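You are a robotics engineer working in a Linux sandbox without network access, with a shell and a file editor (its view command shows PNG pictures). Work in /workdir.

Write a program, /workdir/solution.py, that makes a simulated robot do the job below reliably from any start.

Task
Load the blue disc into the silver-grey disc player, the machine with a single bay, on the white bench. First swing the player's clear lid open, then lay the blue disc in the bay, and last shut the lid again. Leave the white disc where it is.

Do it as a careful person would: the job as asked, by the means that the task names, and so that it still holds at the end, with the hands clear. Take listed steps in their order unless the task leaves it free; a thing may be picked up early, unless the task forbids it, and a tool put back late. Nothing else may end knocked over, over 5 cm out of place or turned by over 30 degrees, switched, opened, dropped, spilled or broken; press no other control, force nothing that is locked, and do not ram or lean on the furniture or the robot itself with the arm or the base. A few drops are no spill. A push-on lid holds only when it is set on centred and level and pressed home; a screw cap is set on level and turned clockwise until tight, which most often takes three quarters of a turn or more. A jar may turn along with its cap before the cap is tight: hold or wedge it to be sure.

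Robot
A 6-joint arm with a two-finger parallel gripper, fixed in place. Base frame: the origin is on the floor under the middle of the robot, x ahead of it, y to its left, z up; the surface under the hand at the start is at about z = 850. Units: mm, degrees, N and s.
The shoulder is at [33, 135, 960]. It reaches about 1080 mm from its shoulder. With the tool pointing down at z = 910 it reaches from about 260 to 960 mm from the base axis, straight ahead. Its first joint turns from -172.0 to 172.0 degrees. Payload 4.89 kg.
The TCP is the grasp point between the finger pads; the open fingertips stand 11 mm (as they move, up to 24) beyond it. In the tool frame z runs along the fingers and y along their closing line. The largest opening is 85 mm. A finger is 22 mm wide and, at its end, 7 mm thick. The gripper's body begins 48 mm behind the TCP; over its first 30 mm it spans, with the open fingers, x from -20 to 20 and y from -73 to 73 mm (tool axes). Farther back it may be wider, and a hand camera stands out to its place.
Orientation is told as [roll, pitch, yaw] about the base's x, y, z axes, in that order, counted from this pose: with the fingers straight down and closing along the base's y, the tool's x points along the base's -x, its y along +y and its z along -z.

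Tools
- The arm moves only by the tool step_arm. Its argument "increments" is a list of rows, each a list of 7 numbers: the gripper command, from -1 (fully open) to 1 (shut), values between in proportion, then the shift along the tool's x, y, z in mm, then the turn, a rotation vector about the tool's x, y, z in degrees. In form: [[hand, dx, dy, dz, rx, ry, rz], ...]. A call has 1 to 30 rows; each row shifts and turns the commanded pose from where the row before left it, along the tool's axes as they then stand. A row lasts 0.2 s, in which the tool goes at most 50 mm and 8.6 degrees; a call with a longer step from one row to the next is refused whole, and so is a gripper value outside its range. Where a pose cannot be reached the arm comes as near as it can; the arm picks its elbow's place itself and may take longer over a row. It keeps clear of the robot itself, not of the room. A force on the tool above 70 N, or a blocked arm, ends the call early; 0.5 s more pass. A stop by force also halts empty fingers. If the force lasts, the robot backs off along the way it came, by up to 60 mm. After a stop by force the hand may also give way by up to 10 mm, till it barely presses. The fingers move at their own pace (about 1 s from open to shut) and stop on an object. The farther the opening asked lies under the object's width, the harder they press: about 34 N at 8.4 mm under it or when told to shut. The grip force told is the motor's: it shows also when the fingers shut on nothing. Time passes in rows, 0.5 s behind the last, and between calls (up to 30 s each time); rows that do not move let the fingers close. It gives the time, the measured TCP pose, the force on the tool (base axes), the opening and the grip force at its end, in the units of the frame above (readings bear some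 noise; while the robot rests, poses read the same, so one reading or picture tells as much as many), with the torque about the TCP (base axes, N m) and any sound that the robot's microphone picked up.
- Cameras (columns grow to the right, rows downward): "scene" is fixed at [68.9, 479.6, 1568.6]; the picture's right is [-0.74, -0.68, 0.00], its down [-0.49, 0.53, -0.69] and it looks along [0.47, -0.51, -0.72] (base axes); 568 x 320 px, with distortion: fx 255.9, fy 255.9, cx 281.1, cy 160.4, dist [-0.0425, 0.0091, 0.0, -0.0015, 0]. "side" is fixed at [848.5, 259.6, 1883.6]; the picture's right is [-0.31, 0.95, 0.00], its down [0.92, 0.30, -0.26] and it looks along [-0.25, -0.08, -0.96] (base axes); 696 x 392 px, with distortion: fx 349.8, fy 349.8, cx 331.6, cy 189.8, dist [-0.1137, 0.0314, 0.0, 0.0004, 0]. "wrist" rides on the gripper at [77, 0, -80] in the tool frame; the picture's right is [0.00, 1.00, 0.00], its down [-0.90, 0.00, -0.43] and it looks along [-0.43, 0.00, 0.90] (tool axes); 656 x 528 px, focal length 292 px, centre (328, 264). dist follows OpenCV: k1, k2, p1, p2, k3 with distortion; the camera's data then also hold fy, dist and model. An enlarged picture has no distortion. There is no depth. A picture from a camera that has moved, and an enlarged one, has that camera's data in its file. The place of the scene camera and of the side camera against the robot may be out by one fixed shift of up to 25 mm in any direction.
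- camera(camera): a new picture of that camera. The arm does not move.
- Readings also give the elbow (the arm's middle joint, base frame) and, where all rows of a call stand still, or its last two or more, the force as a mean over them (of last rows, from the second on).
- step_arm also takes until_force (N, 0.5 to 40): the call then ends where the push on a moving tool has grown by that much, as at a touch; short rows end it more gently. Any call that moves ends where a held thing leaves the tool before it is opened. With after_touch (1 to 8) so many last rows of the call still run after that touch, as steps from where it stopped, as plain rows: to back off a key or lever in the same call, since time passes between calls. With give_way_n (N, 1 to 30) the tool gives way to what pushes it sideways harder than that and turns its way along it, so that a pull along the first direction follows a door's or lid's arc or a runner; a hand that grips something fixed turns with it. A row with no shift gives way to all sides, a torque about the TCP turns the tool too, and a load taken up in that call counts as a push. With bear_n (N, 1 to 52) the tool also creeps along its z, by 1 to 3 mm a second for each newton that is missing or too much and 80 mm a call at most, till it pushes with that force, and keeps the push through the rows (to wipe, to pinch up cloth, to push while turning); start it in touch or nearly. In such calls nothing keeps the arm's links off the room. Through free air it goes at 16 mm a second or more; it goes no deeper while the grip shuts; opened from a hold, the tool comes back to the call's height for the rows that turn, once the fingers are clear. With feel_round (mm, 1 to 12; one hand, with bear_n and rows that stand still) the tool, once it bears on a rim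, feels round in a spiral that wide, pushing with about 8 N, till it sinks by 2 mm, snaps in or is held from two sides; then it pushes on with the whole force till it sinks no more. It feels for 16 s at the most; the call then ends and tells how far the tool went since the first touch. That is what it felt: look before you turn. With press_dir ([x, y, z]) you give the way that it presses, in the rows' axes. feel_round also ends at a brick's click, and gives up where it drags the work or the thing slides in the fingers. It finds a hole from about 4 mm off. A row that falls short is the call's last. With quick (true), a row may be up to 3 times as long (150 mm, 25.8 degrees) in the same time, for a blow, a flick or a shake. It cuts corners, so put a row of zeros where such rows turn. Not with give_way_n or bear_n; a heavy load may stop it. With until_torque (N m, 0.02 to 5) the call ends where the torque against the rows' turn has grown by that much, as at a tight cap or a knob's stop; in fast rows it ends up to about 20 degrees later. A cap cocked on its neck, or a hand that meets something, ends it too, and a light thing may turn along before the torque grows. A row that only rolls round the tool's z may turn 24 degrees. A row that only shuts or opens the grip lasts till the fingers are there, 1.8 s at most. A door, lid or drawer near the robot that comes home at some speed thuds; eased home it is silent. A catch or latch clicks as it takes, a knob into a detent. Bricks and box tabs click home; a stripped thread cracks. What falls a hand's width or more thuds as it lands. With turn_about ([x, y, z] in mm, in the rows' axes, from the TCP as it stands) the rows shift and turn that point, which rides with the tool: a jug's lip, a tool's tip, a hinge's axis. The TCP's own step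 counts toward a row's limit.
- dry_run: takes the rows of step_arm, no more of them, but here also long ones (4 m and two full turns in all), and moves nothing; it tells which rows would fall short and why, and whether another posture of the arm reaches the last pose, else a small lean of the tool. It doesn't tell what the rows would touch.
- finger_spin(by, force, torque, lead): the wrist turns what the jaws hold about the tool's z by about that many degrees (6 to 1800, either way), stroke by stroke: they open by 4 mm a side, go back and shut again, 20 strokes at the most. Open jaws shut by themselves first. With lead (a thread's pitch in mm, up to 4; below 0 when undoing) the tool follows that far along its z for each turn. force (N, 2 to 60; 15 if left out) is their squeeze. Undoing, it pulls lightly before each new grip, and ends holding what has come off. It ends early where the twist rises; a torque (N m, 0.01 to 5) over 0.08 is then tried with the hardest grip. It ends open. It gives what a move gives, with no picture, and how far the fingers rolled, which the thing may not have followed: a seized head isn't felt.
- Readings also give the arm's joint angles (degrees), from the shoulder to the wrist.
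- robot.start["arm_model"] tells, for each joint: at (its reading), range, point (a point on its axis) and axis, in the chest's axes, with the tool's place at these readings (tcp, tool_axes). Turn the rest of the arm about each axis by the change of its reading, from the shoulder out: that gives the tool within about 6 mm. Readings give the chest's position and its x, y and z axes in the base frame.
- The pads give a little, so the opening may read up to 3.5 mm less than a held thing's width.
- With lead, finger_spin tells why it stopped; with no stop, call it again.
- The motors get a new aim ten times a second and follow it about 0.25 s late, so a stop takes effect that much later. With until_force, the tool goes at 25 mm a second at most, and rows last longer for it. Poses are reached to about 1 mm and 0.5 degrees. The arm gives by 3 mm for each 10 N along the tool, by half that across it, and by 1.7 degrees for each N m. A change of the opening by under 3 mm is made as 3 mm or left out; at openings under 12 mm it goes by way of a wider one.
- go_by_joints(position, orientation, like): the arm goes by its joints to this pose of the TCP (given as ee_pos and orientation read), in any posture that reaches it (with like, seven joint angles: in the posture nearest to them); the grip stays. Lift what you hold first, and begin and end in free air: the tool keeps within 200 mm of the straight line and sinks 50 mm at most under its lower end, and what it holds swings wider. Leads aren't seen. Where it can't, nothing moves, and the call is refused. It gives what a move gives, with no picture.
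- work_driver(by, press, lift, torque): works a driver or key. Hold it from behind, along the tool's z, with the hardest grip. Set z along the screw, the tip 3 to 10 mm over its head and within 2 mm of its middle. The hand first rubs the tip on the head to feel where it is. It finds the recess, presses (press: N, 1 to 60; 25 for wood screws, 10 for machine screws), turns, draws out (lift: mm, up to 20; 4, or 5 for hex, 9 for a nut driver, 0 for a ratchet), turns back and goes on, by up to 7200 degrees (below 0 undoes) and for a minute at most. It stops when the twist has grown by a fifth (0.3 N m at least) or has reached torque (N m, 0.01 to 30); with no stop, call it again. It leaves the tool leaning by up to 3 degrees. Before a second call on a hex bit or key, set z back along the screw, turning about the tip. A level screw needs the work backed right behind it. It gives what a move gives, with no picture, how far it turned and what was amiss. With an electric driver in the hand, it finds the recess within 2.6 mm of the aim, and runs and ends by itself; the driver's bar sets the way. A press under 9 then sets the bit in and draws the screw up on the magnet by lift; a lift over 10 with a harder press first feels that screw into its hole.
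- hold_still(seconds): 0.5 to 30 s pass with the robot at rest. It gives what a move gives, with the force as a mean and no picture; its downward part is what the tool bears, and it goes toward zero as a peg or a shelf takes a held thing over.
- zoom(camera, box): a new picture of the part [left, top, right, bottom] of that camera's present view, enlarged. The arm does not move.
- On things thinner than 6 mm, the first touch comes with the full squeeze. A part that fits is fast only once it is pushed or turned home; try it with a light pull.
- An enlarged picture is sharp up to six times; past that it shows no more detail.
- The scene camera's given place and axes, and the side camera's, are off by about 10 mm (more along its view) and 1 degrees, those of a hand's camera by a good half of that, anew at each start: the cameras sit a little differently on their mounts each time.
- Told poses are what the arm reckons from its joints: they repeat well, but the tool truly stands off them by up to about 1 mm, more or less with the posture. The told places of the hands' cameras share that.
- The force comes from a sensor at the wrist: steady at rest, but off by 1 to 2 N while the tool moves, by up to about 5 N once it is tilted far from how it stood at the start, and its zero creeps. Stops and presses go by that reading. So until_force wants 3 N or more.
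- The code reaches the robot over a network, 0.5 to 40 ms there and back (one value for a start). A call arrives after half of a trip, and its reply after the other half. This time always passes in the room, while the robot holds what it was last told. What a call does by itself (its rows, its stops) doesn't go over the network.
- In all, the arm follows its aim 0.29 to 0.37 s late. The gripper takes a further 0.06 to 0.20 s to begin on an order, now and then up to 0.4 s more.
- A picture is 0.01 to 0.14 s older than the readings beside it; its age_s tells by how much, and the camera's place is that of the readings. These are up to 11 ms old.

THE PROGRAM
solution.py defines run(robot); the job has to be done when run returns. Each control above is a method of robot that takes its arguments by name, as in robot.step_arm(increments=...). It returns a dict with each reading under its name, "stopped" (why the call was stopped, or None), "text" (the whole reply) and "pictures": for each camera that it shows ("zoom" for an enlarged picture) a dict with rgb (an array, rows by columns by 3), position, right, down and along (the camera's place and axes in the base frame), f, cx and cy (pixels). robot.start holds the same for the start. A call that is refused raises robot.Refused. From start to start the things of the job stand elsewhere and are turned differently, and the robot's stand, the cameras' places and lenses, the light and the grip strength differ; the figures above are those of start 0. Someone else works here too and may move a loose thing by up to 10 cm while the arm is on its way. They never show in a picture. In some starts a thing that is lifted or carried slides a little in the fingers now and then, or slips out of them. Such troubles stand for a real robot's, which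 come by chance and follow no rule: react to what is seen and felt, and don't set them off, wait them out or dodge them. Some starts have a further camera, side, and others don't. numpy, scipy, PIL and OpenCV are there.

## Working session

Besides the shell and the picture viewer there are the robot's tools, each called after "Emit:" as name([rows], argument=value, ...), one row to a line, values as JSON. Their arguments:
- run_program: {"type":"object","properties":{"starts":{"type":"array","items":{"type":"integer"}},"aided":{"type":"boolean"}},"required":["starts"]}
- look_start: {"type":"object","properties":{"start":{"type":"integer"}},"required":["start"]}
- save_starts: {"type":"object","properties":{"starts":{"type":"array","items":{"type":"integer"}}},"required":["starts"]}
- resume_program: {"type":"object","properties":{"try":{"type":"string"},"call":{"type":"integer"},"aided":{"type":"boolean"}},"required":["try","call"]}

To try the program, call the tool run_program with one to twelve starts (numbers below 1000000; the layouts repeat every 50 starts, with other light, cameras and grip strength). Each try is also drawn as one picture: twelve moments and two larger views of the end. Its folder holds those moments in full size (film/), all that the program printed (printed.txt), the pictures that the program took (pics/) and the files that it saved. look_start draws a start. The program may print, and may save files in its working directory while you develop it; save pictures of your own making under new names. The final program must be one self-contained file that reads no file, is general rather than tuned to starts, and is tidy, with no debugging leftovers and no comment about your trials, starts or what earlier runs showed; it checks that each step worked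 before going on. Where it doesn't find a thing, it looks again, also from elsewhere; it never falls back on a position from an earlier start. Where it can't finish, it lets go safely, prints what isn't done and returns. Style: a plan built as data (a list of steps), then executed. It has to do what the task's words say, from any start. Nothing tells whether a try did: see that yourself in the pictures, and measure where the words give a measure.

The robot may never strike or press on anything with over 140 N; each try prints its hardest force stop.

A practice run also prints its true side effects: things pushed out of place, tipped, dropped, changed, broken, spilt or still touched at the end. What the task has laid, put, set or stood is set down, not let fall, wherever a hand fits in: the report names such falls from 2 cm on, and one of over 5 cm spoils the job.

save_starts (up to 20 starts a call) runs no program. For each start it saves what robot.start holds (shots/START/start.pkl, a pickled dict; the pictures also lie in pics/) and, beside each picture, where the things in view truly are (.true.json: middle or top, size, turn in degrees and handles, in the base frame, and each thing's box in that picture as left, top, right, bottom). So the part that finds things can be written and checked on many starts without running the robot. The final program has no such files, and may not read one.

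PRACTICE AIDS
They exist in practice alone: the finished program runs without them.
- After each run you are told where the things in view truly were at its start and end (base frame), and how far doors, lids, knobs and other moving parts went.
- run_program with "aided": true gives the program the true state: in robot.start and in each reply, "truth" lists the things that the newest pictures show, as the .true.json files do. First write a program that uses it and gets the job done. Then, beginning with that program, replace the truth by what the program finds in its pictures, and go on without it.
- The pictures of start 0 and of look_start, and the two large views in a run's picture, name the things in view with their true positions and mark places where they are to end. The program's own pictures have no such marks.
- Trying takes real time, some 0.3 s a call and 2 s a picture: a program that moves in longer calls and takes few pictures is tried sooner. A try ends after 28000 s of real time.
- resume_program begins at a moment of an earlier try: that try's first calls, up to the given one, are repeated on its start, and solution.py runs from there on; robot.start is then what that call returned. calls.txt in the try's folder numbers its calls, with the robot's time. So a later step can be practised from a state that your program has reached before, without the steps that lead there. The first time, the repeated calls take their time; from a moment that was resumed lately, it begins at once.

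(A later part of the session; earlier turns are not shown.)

Emit:
run_program(starts=[40,41,42,43,44,45,46,47,48,49])

```text
start 40: the program ran to its end; ended at 169 s after 113 calls; force stops 0; side effects: none; picture: runs/042_start40/film.png
truly, at the start (base frame, mm): player lid middle [764.0, 269.0, 936.0], turned to -0.0 degrees (shut 0.0, open 100.0); master disc middle [407.0, 136.0, 851.0], turned 37.0 degrees; player bay top [767.0, 272.0, 910.0], turned -45.0 degrees
truly, at the end (base frame, mm): player lid middle [764.0, 269.0, 936.0], turned to -0.0 degrees (shut 0.0, open 100.0); master disc middle [768.0, 273.0, 919.0], turned 62.0 degrees; player bay top [767.0, 272.0, 910.0], turned -45.0 degrees; player skip button middle [681.0, 186.0, 913.0], slid to -0.0 (shut 0.0, open 3.0); player stop button middle [716.0, 151.0, 913.0], slid to -0.0 (shut 0.0, open 3.0); player play button middle [646.0, 221.0, 913.0], slid to -0.0 (shut 0.0, open 3.0); disc player middle [782.0, 216.0, 891.0], turned -45.0 degrees; player power switch middle [872.0, 175.0, 916.0], slid to 0.0 (shut 0.0, open 14.0); player mains cord middle [911.0, 321.0, 876.0]; copier start button middle [484.0, 371.0, 928.0], slid to -0.0 (shut 0.0, open 3.0); disc copy lid middle [563.0, 474.0, 951.0], turned to -0.0 degrees (shut 0.0, open 100.0); player mains plug middle [997.0, 326.0, 905.0], turned -45.0 degrees
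truly, parts that move: player lid turns from 0 (shut) to 100 (open) degrees: -0 at the start, -0 to 95.6 on the way, -0 at the end; copier start button slides from 0 (shut) to 3 (open) mm: -0 at the start, -0 to -0 on the way, -0 at the end; player play button slides from 0 (shut) to 3 (open) mm: -0 at the start, -0 to -0 on the way, -0 at the end; player skip button slides from 0 (shut) to 3 (open) mm: -0 at the start, -0 to -0 on the way, -0 at the end; player stop button slides from 0 (shut) to 3 (open) mm: -0 at the start, -0 to -0 on the way, -0 at the end; disc copy lid turns from 0 (shut) to 100 (open) degrees: -0 at the start, -0 to -0 on the way, -0 at the end; store bench second drawer slides from 0 (shut) to 360 (open) mm: 0 at the start, 0 to 0 on the way, 0 at the end; copier power switch slides from 0 (shut) to 14 (open) mm: 0 at the start, 0 to 0 on the way, 0 at the end
The blue disc is in the player and the lid is shut.

start 41: the program ran to its end; ended at 145 s after 96 calls; force stops 0; side effects: none; picture: runs/042_start41/film.png
truly, at the start (base frame, mm): player lid middle [835.0, 270.0, 936.0], turned to -0.0 degrees (shut 0.0, open 100.0); master disc middle [612.0, -19.0, 851.0], turned 12.0 degrees; player bay top [838.0, 273.0, 910.0], turned -45.0 degrees
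truly, at the end (base frame, mm): player lid middle [835.0, 270.0, 936.0], turned to -0.0 degrees (shut 0.0, open 100.0); master disc middle [838.0, 273.0, 919.0], turned 36.0 degrees; player bay top [838.0, 273.0, 910.0], turned -45.0 degrees; player skip button middle [752.0, 186.0, 913.0], slid to -0.0 (shut 0.0, open 3.0); player stop button middle [787.0, 151.0, 913.0], slid to -0.0 (shut 0.0, open 3.0); player play button middle [716.0, 222.0, 913.0], slid to -0.0 (shut 0.0, open 3.0); disc player middle [852.0, 216.0, 891.0], turned -45.0 degrees; player power switch middle [943.0, 175.0, 916.0], slid to 0.0 (shut 0.0, open 14.0); player mains cord middle [981.0, 321.0, 876.0]; copier start button middle [555.0, 371.0, 928.0], slid to -0.0 (shut 0.0, open 3.0); disc copy lid middle [633.0, 474.0, 951.0], turned to -0.0 degrees (shut 0.0, open 100.0); player mains plug middle [1068.0, 326.0, 905.0], turned -45.0 degrees
truly, parts that move: player lid turns from 0 (shut) to 100 (open) degrees: -0 at the start, -0 to 95 on the way, -0 at the end; player stop button slides from 0 (shut) to 3 (open) mm: -0 at the start, -0 to -0 on the way, -0 at the end; player skip button slides from 0 (shut) to 3 (open) mm: -0 at the start, -0 to -0 on the way, -0 at the end; player play button slides from 0 (shut) to 3 (open) mm: -0 at the start, -0 to -0 on the way, -0 at the end; player power switch slides from 0 (shut) to 14 (open) mm: 0 at the start, 0 to 0 on the way, 0 at the end; store bench second drawer slides from 0 (shut) to 360 (open) mm: 0 at the start, 0 to 0 on the way, 0 at the end; copier start button slides from 0 (shut) to 3 (open) mm: -0 at the start, -0 to -0 on the way, -0 at the end; disc copy lid turns from 0 (shut) to 100 (open) degrees: -0 at the start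, -0 to -0 on the way, -0 at the end
The blue disc is in the player and the lid is shut.

start 42: the program ran to its end; ended at 162 s after 105 calls; force stops 0; side effects: none; picture: runs/042_start42/film.png
truly, at the start (base frame, mm): player lid middle [764.0, 269.0, 936.0], turned to -0.0 degrees (shut 0.0, open 100.0); master disc middle [576.0, 60.0, 851.0], turned -137.0 degrees; player bay top [767.0, 273.0, 910.0], turned -45.0 degrees; player play button middle [646.0, 222.0, 913.0], slid to -0.0 (shut 0.0, open 3.0); player skip button middle [681.0, 186.0, 913.0], slid to -0.0 (shut 0.0, open 3.0); player stop button middle [716.0, 151.0, 913.0], slid to -0.0 (shut 0.0, open 3.0)
truly, at the end (base frame, mm): player lid middle [764.0, 270.0, 936.0], turned to -0.0 degrees (shut 0.0, open 100.0); master disc middle [768.0, 272.0, 919.0], turned -111.0 degrees; player bay top [767.0, 273.0, 910.0], turned -45.0 degrees; player skip button middle [681.0, 186.0, 913.0], slid to -0.0 (shut 0.0, open 3.0); player stop button middle [716.0, 151.0, 913.0], slid to -0.0 (shut 0.0, open 3.0); player play button middle [645.0, 222.0, 913.0], slid to -0.0 (shut 0.0, open 3.0); disc player middle [781.0, 216.0, 891.0], turned -45.0 degrees; player power switch middle [872.0, 175.0, 916.0], slid to 0.0 (shut 0.0, open 14.0); player mains cord middle [910.0, 321.0, 876.0]; copier start button middle [484.0, 371.0, 928.0], slid to -0.0 (shut 0.0, open 3.0); disc copy lid middle [562.0, 474.0, 951.0], turned to -0.0 degrees (shut 0.0, open 100.0); player mains plug middle [997.0, 326.0, 905.0], turned -45.0 degrees
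truly, parts that move: player lid turns from 0 (shut) to 100 (open) degrees: -0 at the start, -0 to 95.8 on the way, -0 at the end; player play button slides from 0 (shut) to 3 (open) mm: -0 at the start, -0 to -0 on the way, -0 at the end; player skip button slides from 0 (shut) to 3 (open) mm: -0 at the start, -0 to -0 on the way, -0 at the end; player stop button slides from 0 (shut) to 3 (open) mm: -0 at the start, -0 to -0 on the way, -0 at the end; copier start button slides from 0 (shut) to 3 (open) mm: -0 at the start, -0 to -0 on the way, -0 at the end; player power switch slides from 0 (shut) to 14 (open) mm: 0 at the start, 0 to 0 on the way, 0 at the end; store bench second drawer slides from 0 (shut) to 360 (open) mm: 0 at the start, 0 to 0 on the way, 0 at the end; disc copy lid turns from 0 (shut) to 100 (open) degrees: -0 at the start, -0 to -0 on the way, -0 at the end
The blue disc is in the player and the lid is shut.

start 43: the program ran to its end; ended at 136 s after 89 calls; force stops 0; side effects: none; picture: runs/042_start43/film.png
truly, at the start (base frame, mm): player lid middle [764.0, 269.0, 936.0], turned to -0.0 degrees (shut 0.0, open 100.0); master disc middle [597.0, -54.0, 851.0], turned -11.0 degrees; player bay top [767.0, 273.0, 910.0], turned -45.0 degrees
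truly, at the end (base frame, mm): player lid middle [764.0, 269.0, 936.0], turned to -0.0 degrees (shut 0.0, open 100.0); master disc middle [767.0, 272.0, 919.0], turned 13.0 degrees; player bay top [767.0, 273.0, 910.0], turned -45.0 degrees; player skip button middle [681.0, 186.0, 913.0], slid to -0.0 (shut 0.0, open 3.0); player stop button middle [716.0, 151.0, 913.0], slid to -0.0 (shut 0.0, open 3.0); player play button middle [646.0, 222.0, 913.0], slid to -0.0 (shut 0.0, open 3.0); disc player middle [781.0, 216.0, 891.0], turned -45.0 degrees; player power switch middle [872.0, 175.0, 916.0], slid to 0.0 (shut 0.0, open 14.0); player mains cord middle [910.0, 321.0, 876.0]; copier start button middle [484.0, 371.0, 928.0], slid to -0.0 (shut 0.0, open 3.0); disc copy lid middle [562.0, 474.0, 951.0], turned to -0.0 degrees (shut 0.0, open 100.0); player mains plug middle [997.0, 326.0, 905.0], turned -45.0 degrees
truly, parts that move: player lid turns from 0 (shut) to 100 (open) degrees: -0 at the start, -0 to 96.4 on the way, -0 at the end; player stop button slides from 0 (shut) to 3 (open) mm: -0 at the start, -0 to -0 on the way, -0 at the end; player skip button slides from 0 (shut) to 3 (open) mm: -0 at the start, -0 to -0 on the way, -0 at the end; player play button slides from 0 (shut) to 3 (open) mm: -0 at the start, -0 to -0 on the way, -0 at the end; store bench second drawer slides from 0 (shut) to 360 (open) mm: 0 at the start, 0 to 0 on the way, 0 at the end; copier start button slides from 0 (shut) to 3 (open) mm: -0 at the start, -0 to -0 on the way, -0 at the end; disc copy lid turns from 0 (shut) to 100 (open) degrees: -0 at the start, -0 to -0 on the way, -0 at the end; player power switch slides from 0 (shut) to 14 (open) mm: 0 at the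 start, 0 to 0 on the way, 0 at the end
The blue disc is in the player and the lid is shut.

start 44: the program ran to its end; ended at 164 s after 107 calls; force stops 0; side effects: none; picture: runs/042_start44/film.png
truly, at the start (base frame, mm): player lid middle [764.0, 269.0, 936.0], turned to -0.0 degrees (shut 0.0, open 100.0); master disc middle [773.0, -91.0, 851.0], turned 45.0 degrees; player bay top [767.0, 272.0, 910.0], turned -45.0 degrees
truly, at the end (base frame, mm): player lid middle [764.0, 269.0, 936.0], turned to -0.0 degrees (shut 0.0, open 100.0); master disc middle [768.0, 272.0, 919.0], turned 69.0 degrees; player bay top [767.0, 272.0, 910.0], turned -45.0 degrees; player skip button middle [681.0, 186.0, 913.0], slid to -0.0 (shut 0.0, open 3.0); player stop button middle [716.0, 151.0, 913.0], slid to -0.0 (shut 0.0, open 3.0); player play button middle [646.0, 221.0, 913.0], slid to -0.0 (shut 0.0, open 3.0); disc player middle [781.0, 216.0, 891.0], turned -45.0 degrees; player power switch middle [872.0, 175.0, 916.0], slid to 0.0 (shut 0.0, open 14.0); player mains cord middle [910.0, 321.0, 876.0]; copier start button middle [484.0, 371.0, 928.0], slid to -0.0 (shut 0.0, open 3.0); disc copy lid middle [563.0, 474.0, 951.0], turned to -0.0 degrees (shut 0.0, open 100.0); player mains plug middle [997.0, 326.0, 905.0], turned -45.0 degrees
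truly, parts that move: player lid turns from 0 (shut) to 100 (open) degrees: -0 at the start, -0 to 96.2 on the way, -0 at the end; player stop button slides from 0 (shut) to 3 (open) mm: -0 at the start, -0 to -0 on the way, -0 at the end; player power switch slides from 0 (shut) to 14 (open) mm: 0 at the start, 0 to 0 on the way, 0 at the end; player skip button slides from 0 (shut) to 3 (open) mm: -0 at the start, -0 to -0 on the way, -0 at the end; player play button slides from 0 (shut) to 3 (open) mm: -0 at the start, -0 to -0 on the way, -0 at the end; store bench second drawer slides from 0 (shut) to 360 (open) mm: 0 at the start, 0 to 0 on the way, 0 at the end; store bench third drawer slides from 0 (shut) to 360 (open) mm: 0 at the start, 0 to 0 on the way, 0 at the end; copier start button slides from 0 (shut) to 3 (open) mm: -0 at the start, -0 to -0 on the way, -0 at the end
The blue disc is in the player and the lid is shut.

start 45: the program ran to its end; ended at 149 s after 98 calls; force stops 0; side effects: none; picture: runs/042_start45/film.png
truly, at the start (base frame, mm): player lid middle [799.0, 234.0, 936.0], turned to -0.0 degrees (shut 0.0, open 100.0); master disc middle [503.0, 17.0, 851.0], turned 66.0 degrees; player bay top [802.0, 237.0, 910.0], turned -45.0 degrees
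truly, at the end (base frame, mm): player lid middle [799.0, 234.0, 936.0], turned to -0.0 degrees (shut 0.0, open 100.0); master disc middle [803.0, 236.0, 919.0], turned 92.0 degrees; player bay top [802.0, 237.0, 910.0], turned -45.0 degrees; player skip button middle [716.0, 151.0, 913.0], slid to -0.0 (shut 0.0, open 3.0); player stop button middle [752.0, 116.0, 913.0], slid to -0.0 (shut 0.0, open 3.0); player play button middle [681.0, 186.0, 913.0], slid to -0.0 (shut 0.0, open 3.0); disc player middle [817.0, 181.0, 891.0], turned -45.0 degrees; player power switch middle [907.0, 140.0, 916.0], slid to 0.0 (shut 0.0, open 14.0); player mains cord middle [946.0, 286.0, 876.0]; copier start button middle [520.0, 336.0, 928.0], slid to -0.0 (shut 0.0, open 3.0); disc copy lid middle [598.0, 438.0, 951.0], turned to -0.0 degrees (shut 0.0, open 100.0); player mains plug middle [1033.0, 291.0, 905.0], turned -45.0 degrees
truly, parts that move: player lid turns from 0 (shut) to 100 (open) degrees: -0 at the start, -0 to 96.2 on the way, -0 at the end; player play button slides from 0 (shut) to 3 (open) mm: -0 at the start, -0 to -0 on the way, -0 at the end; player skip button slides from 0 (shut) to 3 (open) mm: -0 at the start, -0 to -0 on the way, -0 at the end; player stop button slides from 0 (shut) to 3 (open) mm: -0 at the start, -0 to -0 on the way, -0 at the end; copier start button slides from 0 (shut) to 3 (open) mm: -0 at the start, -0 to -0 on the way, -0 at the end; store bench second drawer slides from 0 (shut) to 360 (open) mm: 0 at the start, 0 to 0 on the way, 0 at the end; disc copy lid turns from 0 (shut) to 100 (open) degrees: -0 at the start, -0 to -0 on the way, -0 at the end; player power switch slides from 0 (shut) to 14 (open) mm: 0 at the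 start, 0 to 0 on the way, 0 at the end
The blue disc is in the player and the lid is shut.

start 46: the program ran to its end; ended at 146 s after 98 calls; force stops 0; side effects: none; picture: runs/042_start46/film.png
truly, at the start (base frame, mm): player lid middle [800.0, 305.0, 936.0], turned to -0.0 degrees (shut 0.0, open 100.0); master disc middle [674.0, -30.0, 851.0], turned -19.0 degrees; player bay top [803.0, 308.0, 910.0], turned -45.0 degrees; copier start button middle [520.0, 407.0, 928.0], slid to -0.0 (shut 0.0, open 3.0); blank disc middle [364.0, 293.0, 851.0], turned -45.0 degrees; copier power switch middle [357.0, 565.0, 931.0], slid to 0.0 (shut 0.0, open 14.0); disc copy lid middle [598.0, 509.0, 951.0], turned to -0.0 degrees (shut 0.0, open 100.0)
truly, at the end (base frame, mm): player lid middle [800.0, 305.0, 936.0], turned to -0.0 degrees (shut 0.0, open 100.0); master disc middle [803.0, 307.0, 919.0], turned 3.0 degrees; player bay top [803.0, 308.0, 910.0], turned -45.0 degrees; player skip button middle [716.0, 221.0, 913.0], slid to -0.0 (shut 0.0, open 3.0); player stop button middle [752.0, 186.0, 913.0], slid to -0.0 (shut 0.0, open 3.0); player play button middle [681.0, 257.0, 913.0], slid to -0.0 (shut 0.0, open 3.0); disc player middle [817.0, 251.0, 891.0], turned -45.0 degrees; player power switch middle [907.0, 210.0, 916.0], slid to 0.0 (shut 0.0, open 14.0); player mains cord middle [946.0, 356.0, 876.0]; copier start button middle [520.0, 407.0, 928.0], slid to -0.0 (shut 0.0, open 3.0); disc copy lid middle [598.0, 509.0, 951.0], turned to -0.0 degrees (shut 0.0, open 100.0); player mains plug middle [1033.0, 361.0, 905.0], turned -45.0 degrees
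truly, parts that move: player lid turns from 0 (shut) to 100 (open) degrees: -0 at the start, -0 to 95.7 on the way, -0 at the end; copier start button slides from 0 (shut) to 3 (open) mm: -0 at the start, -0 to -0 on the way, -0 at the end; copier power switch slides from 0 (shut) to 14 (open) mm: 0 at the start, 0 to 0 on the way, 0 at the end; disc copy lid turns from 0 (shut) to 100 (open) degrees: -0 at the start, -0 to -0 on the way, -0 at the end; player stop button slides from 0 (shut) to 3 (open) mm: -0 at the start, -0 to -0 on the way, -0 at the end; player skip button slides from 0 (shut) to 3 (open) mm: -0 at the start, -0 to -0 on the way, -0 at the end; player play button slides from 0 (shut) to 3 (open) mm: -0 at the start, -0 to -0 on the way, -0 at the end; player power switch slides from 0 (shut) to 14 (open) mm: 0 at the start, 0 to 0 on the way, 0 at the end
The blue disc is in the player and the lid is shut.

start 47: the program ran to its end; ended at 151 s after 96 calls; force stops 0; side effects: none; picture: runs/042_start47/film.png
truly, at the start (base frame, mm): player lid middle [764.0, 269.0, 936.0], turned to -0.0 degrees (shut 0.0, open 100.0); master disc middle [573.0, -88.0, 851.0], turned -44.0 degrees; player bay top [767.0, 272.0, 910.0], turned -45.0 degrees
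truly, at the end (base frame, mm): player lid middle [764.0, 269.0, 936.0], turned to -0.0 degrees (shut 0.0, open 100.0); master disc middle [768.0, 272.0, 919.0], turned -22.0 degrees; player bay top [767.0, 272.0, 910.0], turned -45.0 degrees; player skip button middle [681.0, 186.0, 913.0], slid to -0.0 (shut 0.0, open 3.0); player stop button middle [716.0, 151.0, 913.0], slid to -0.0 (shut 0.0, open 3.0); player play button middle [646.0, 221.0, 913.0], slid to -0.0 (shut 0.0, open 3.0); disc player middle [781.0, 216.0, 891.0], turned -45.0 degrees; player power switch middle [872.0, 175.0, 916.0], slid to 0.0 (shut 0.0, open 14.0); player mains cord middle [910.0, 321.0, 876.0]; copier start button middle [484.0, 371.0, 928.0], slid to -0.0 (shut 0.0, open 3.0); disc copy lid middle [563.0, 474.0, 951.0], turned to -0.0 degrees (shut 0.0, open 100.0); player mains plug middle [997.0, 326.0, 905.0], turned -45.0 degrees
truly, parts that move: player lid turns from 0 (shut) to 100 (open) degrees: -0 at the start, -0 to 95.8 on the way, -0 at the end; player stop button slides from 0 (shut) to 3 (open) mm: -0 at the start, -0 to -0 on the way, -0 at the end; player skip button slides from 0 (shut) to 3 (open) mm: -0 at the start, -0 to -0 on the way, -0 at the end; player play button slides from 0 (shut) to 3 (open) mm: -0 at the start, -0 to -0 on the way, -0 at the end; player power switch slides from 0 (shut) to 14 (open) mm: 0 at the start, 0 to 0 on the way, 0 at the end; store bench second drawer slides from 0 (shut) to 360 (open) mm: 0 at the start, 0 to 0 on the way, 0 at the end; copier start button slides from 0 (shut) to 3 (open) mm: -0 at the start, -0 to -0 on the way, -0 at the end; disc copy lid turns from 0 (shut) to 100 (open) degrees: -0 at the start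, -0 to -0 on the way, -0 at the end
The blue disc is in the player and the lid is shut.

start 48: the program ran to its end; ended at 158 s after 107 calls; force stops 0; side effects: none; picture: runs/042_start48/film.png
truly, at the start (base frame, mm): player lid middle [870.0, 234.0, 936.0], turned to -0.0 degrees (shut 0.0, open 100.0); master disc middle [616.0, 79.0, 851.0], turned -135.0 degrees; player bay top [873.0, 237.0, 910.0], turned -45.0 degrees; copier start button middle [590.0, 336.0, 928.0], slid to -0.0 (shut 0.0, open 3.0); blank disc middle [435.0, 223.0, 851.0], turned -45.0 degrees; player play button middle [752.0, 186.0, 913.0], slid to -0.0 (shut 0.0, open 3.0)
truly, at the end (base frame, mm): player lid middle [870.0, 234.0, 936.0], turned to -0.0 degrees (shut 0.0, open 100.0); master disc middle [873.0, 237.0, 919.0], turned -110.0 degrees; player bay top [873.0, 237.0, 910.0], turned -45.0 degrees; player skip button middle [787.0, 151.0, 913.0], slid to -0.0 (shut 0.0, open 3.0); player stop button middle [822.0, 116.0, 913.0], slid to -0.0 (shut 0.0, open 3.0); player play button middle [752.0, 186.0, 913.0], slid to -0.0 (shut 0.0, open 3.0); disc player middle [887.0, 181.0, 891.0], turned -45.0 degrees; player power switch middle [978.0, 140.0, 916.0], slid to 0.0 (shut 0.0, open 14.0); player mains cord middle [1016.0, 286.0, 876.0]; copier start button middle [590.0, 336.0, 928.0], slid to -0.0 (shut 0.0, open 3.0); disc copy lid middle [669.0, 438.0, 951.0], turned to -0.0 degrees (shut 0.0, open 100.0); player mains plug middle [1103.0, 291.0, 905.0], turned -45.0 degrees
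truly, parts that move: player lid turns from 0 (shut) to 100 (open) degrees: -0 at the start, -0 to 94.2 on the way, -0 at the end; copier start button slides from 0 (shut) to 3 (open) mm: -0 at the start, -0 to -0 on the way, -0 at the end; player play button slides from 0 (shut) to 3 (open) mm: -0 at the start, -0 to -0 on the way, -0 at the end; player skip button slides from 0 (shut) to 3 (open) mm: -0 at the start, -0 to -0 on the way, -0 at the end; player stop button slides from 0 (shut) to 3 (open) mm: -0 at the start, -0 to -0 on the way, -0 at the end; disc copy lid turns from 0 (shut) to 100 (open) degrees: -0 at the start, -0 to -0 on the way, -0 at the end; store bench second drawer slides from 0 (shut) to 360 (open) mm: 0 at the start, 0 to 0 on the way, 0 at the end; player power switch slides from 0 (shut) to 14 (open) mm: 0 at the start, 0 to 0 on the way, 0 at the end
The blue disc is in the player and the lid is shut.

start 49: the program ran to its end; ended at 151 s after 98 calls; force stops 0; side effects: none; picture: runs/042_start49/film.png
truly, at the start (base frame, mm): player lid middle [764.0, 199.0, 936.0], turned to -0.0 degrees (shut 0.0, open 100.0); master disc middle [652.0, -39.0, 851.0], turned 6.0 degrees; player bay top [767.0, 202.0, 910.0], turned -45.0 degrees
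truly, at the end (base frame, mm): player lid middle [764.0, 199.0, 936.0], turned to -0.0 degrees (shut 0.0, open 100.0); master disc middle [768.0, 202.0, 919.0], turned 30.0 degrees; player bay top [767.0, 202.0, 910.0], turned -45.0 degrees; player skip button middle [681.0, 116.0, 913.0], slid to -0.0 (shut 0.0, open 3.0); player stop button middle [716.0, 80.0, 913.0], slid to -0.0 (shut 0.0, open 3.0); player play button middle [646.0, 151.0, 913.0], slid to -0.0 (shut 0.0, open 3.0); disc player middle [781.0, 145.0, 891.0], turned -45.0 degrees; player power switch middle [872.0, 104.0, 916.0], slid to 0.0 (shut 0.0, open 14.0); player mains cord middle [910.0, 250.0, 876.0]; copier start button middle [484.0, 301.0, 928.0], slid to -0.0 (shut 0.0, open 3.0); disc copy lid middle [562.0, 403.0, 951.0], turned to -0.0 degrees (shut 0.0, open 100.0); player mains plug middle [997.0, 255.0, 905.0], turned -45.0 degrees
truly, parts that move: player lid turns from 0 (shut) to 100 (open) degrees: -0 at the start, -0 to 96.6 on the way, -0 at the end; player stop button slides from 0 (shut) to 3 (open) mm: -0 at the start, -0 to -0 on the way, -0 at the end; player skip button slides from 0 (shut) to 3 (open) mm: -0 at the start, -0 to -0 on the way, -0 at the end; player play button slides from 0 (shut) to 3 (open) mm: -0 at the start, -0 to -0 on the way, -0 at the end; player power switch slides from 0 (shut) to 14 (open) mm: 0 at the start, 0 to 0 on the way, 0 at the end; copier start button slides from 0 (shut) to 3 (open) mm: -0 at the start, -0 to -0 on the way, -0 at the end; store bench second drawer slides from 0 (shut) to 360 (open) mm: 0 at the start, 0 to 0 on the way, 0 at the end; disc copy lid turns from 0 (shut) to 100 (open) degrees: -0 at the start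, -0 to -0 on the way, -0 at the end
The blue disc is in the player and the lid is shut.
```

```bash
cd /workdir && python3 - <<'E'
import glob
from PIL import Image, ImageDraw
tiles=[]
for s in range(40,50):
    f=sorted(glob.glob(f'runs/042_start{s}/pics/*_wrist.png'))[-1]
    im=Image.open(f).convert('RGB').crop((100,0,556,330)).resize((380,275))
    ImageDraw.Draw(im).text((5,5),str(s),fill=(255,255,0)); tiles.append(im)
M=Image.new('RGB',(380*4,275*3))
for i,t in enumerate(tiles): M.paste(t,(380*(i%4),275*(i//4)))
M.save('v/ends42.png')
E
cmp solution.py /tmp/final_candidate.py && cmp solution.py runs/042_start40/solution.py && echo same
```

```text
same
```

View /workdir/v/ends42.png

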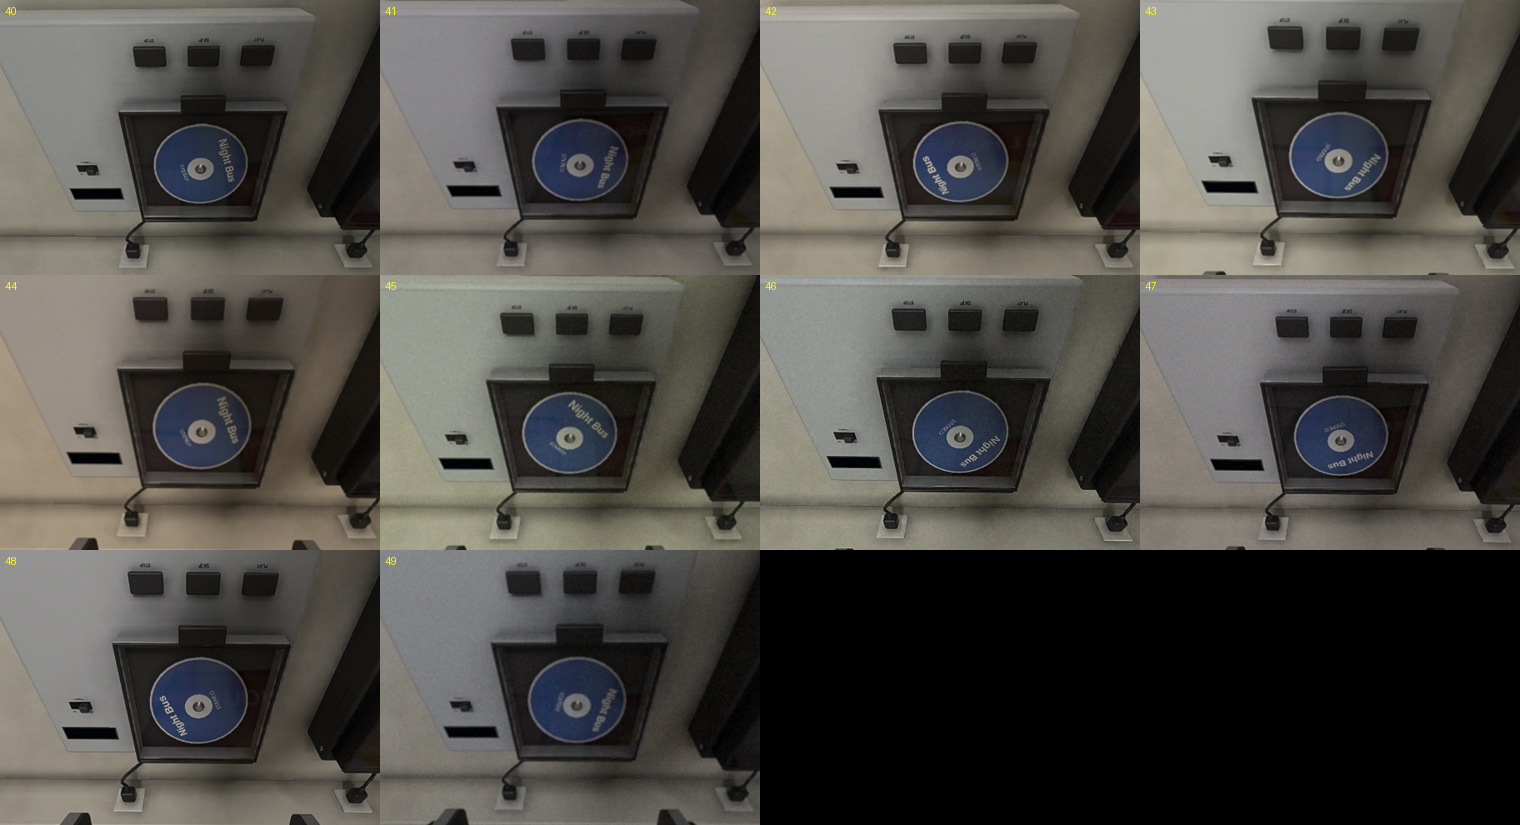

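View /workdir/runs/042_start40/film.png

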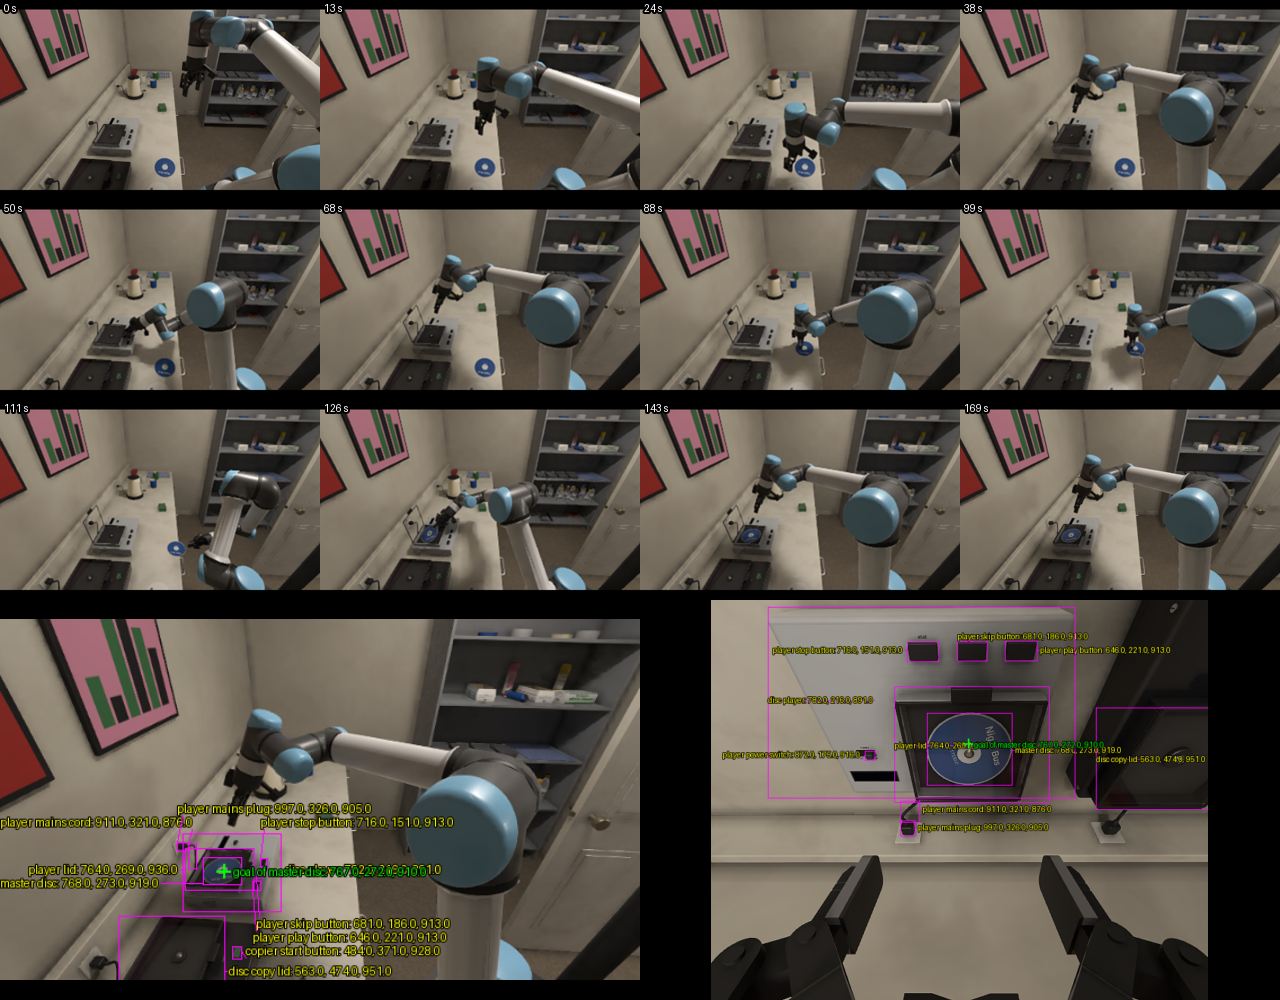

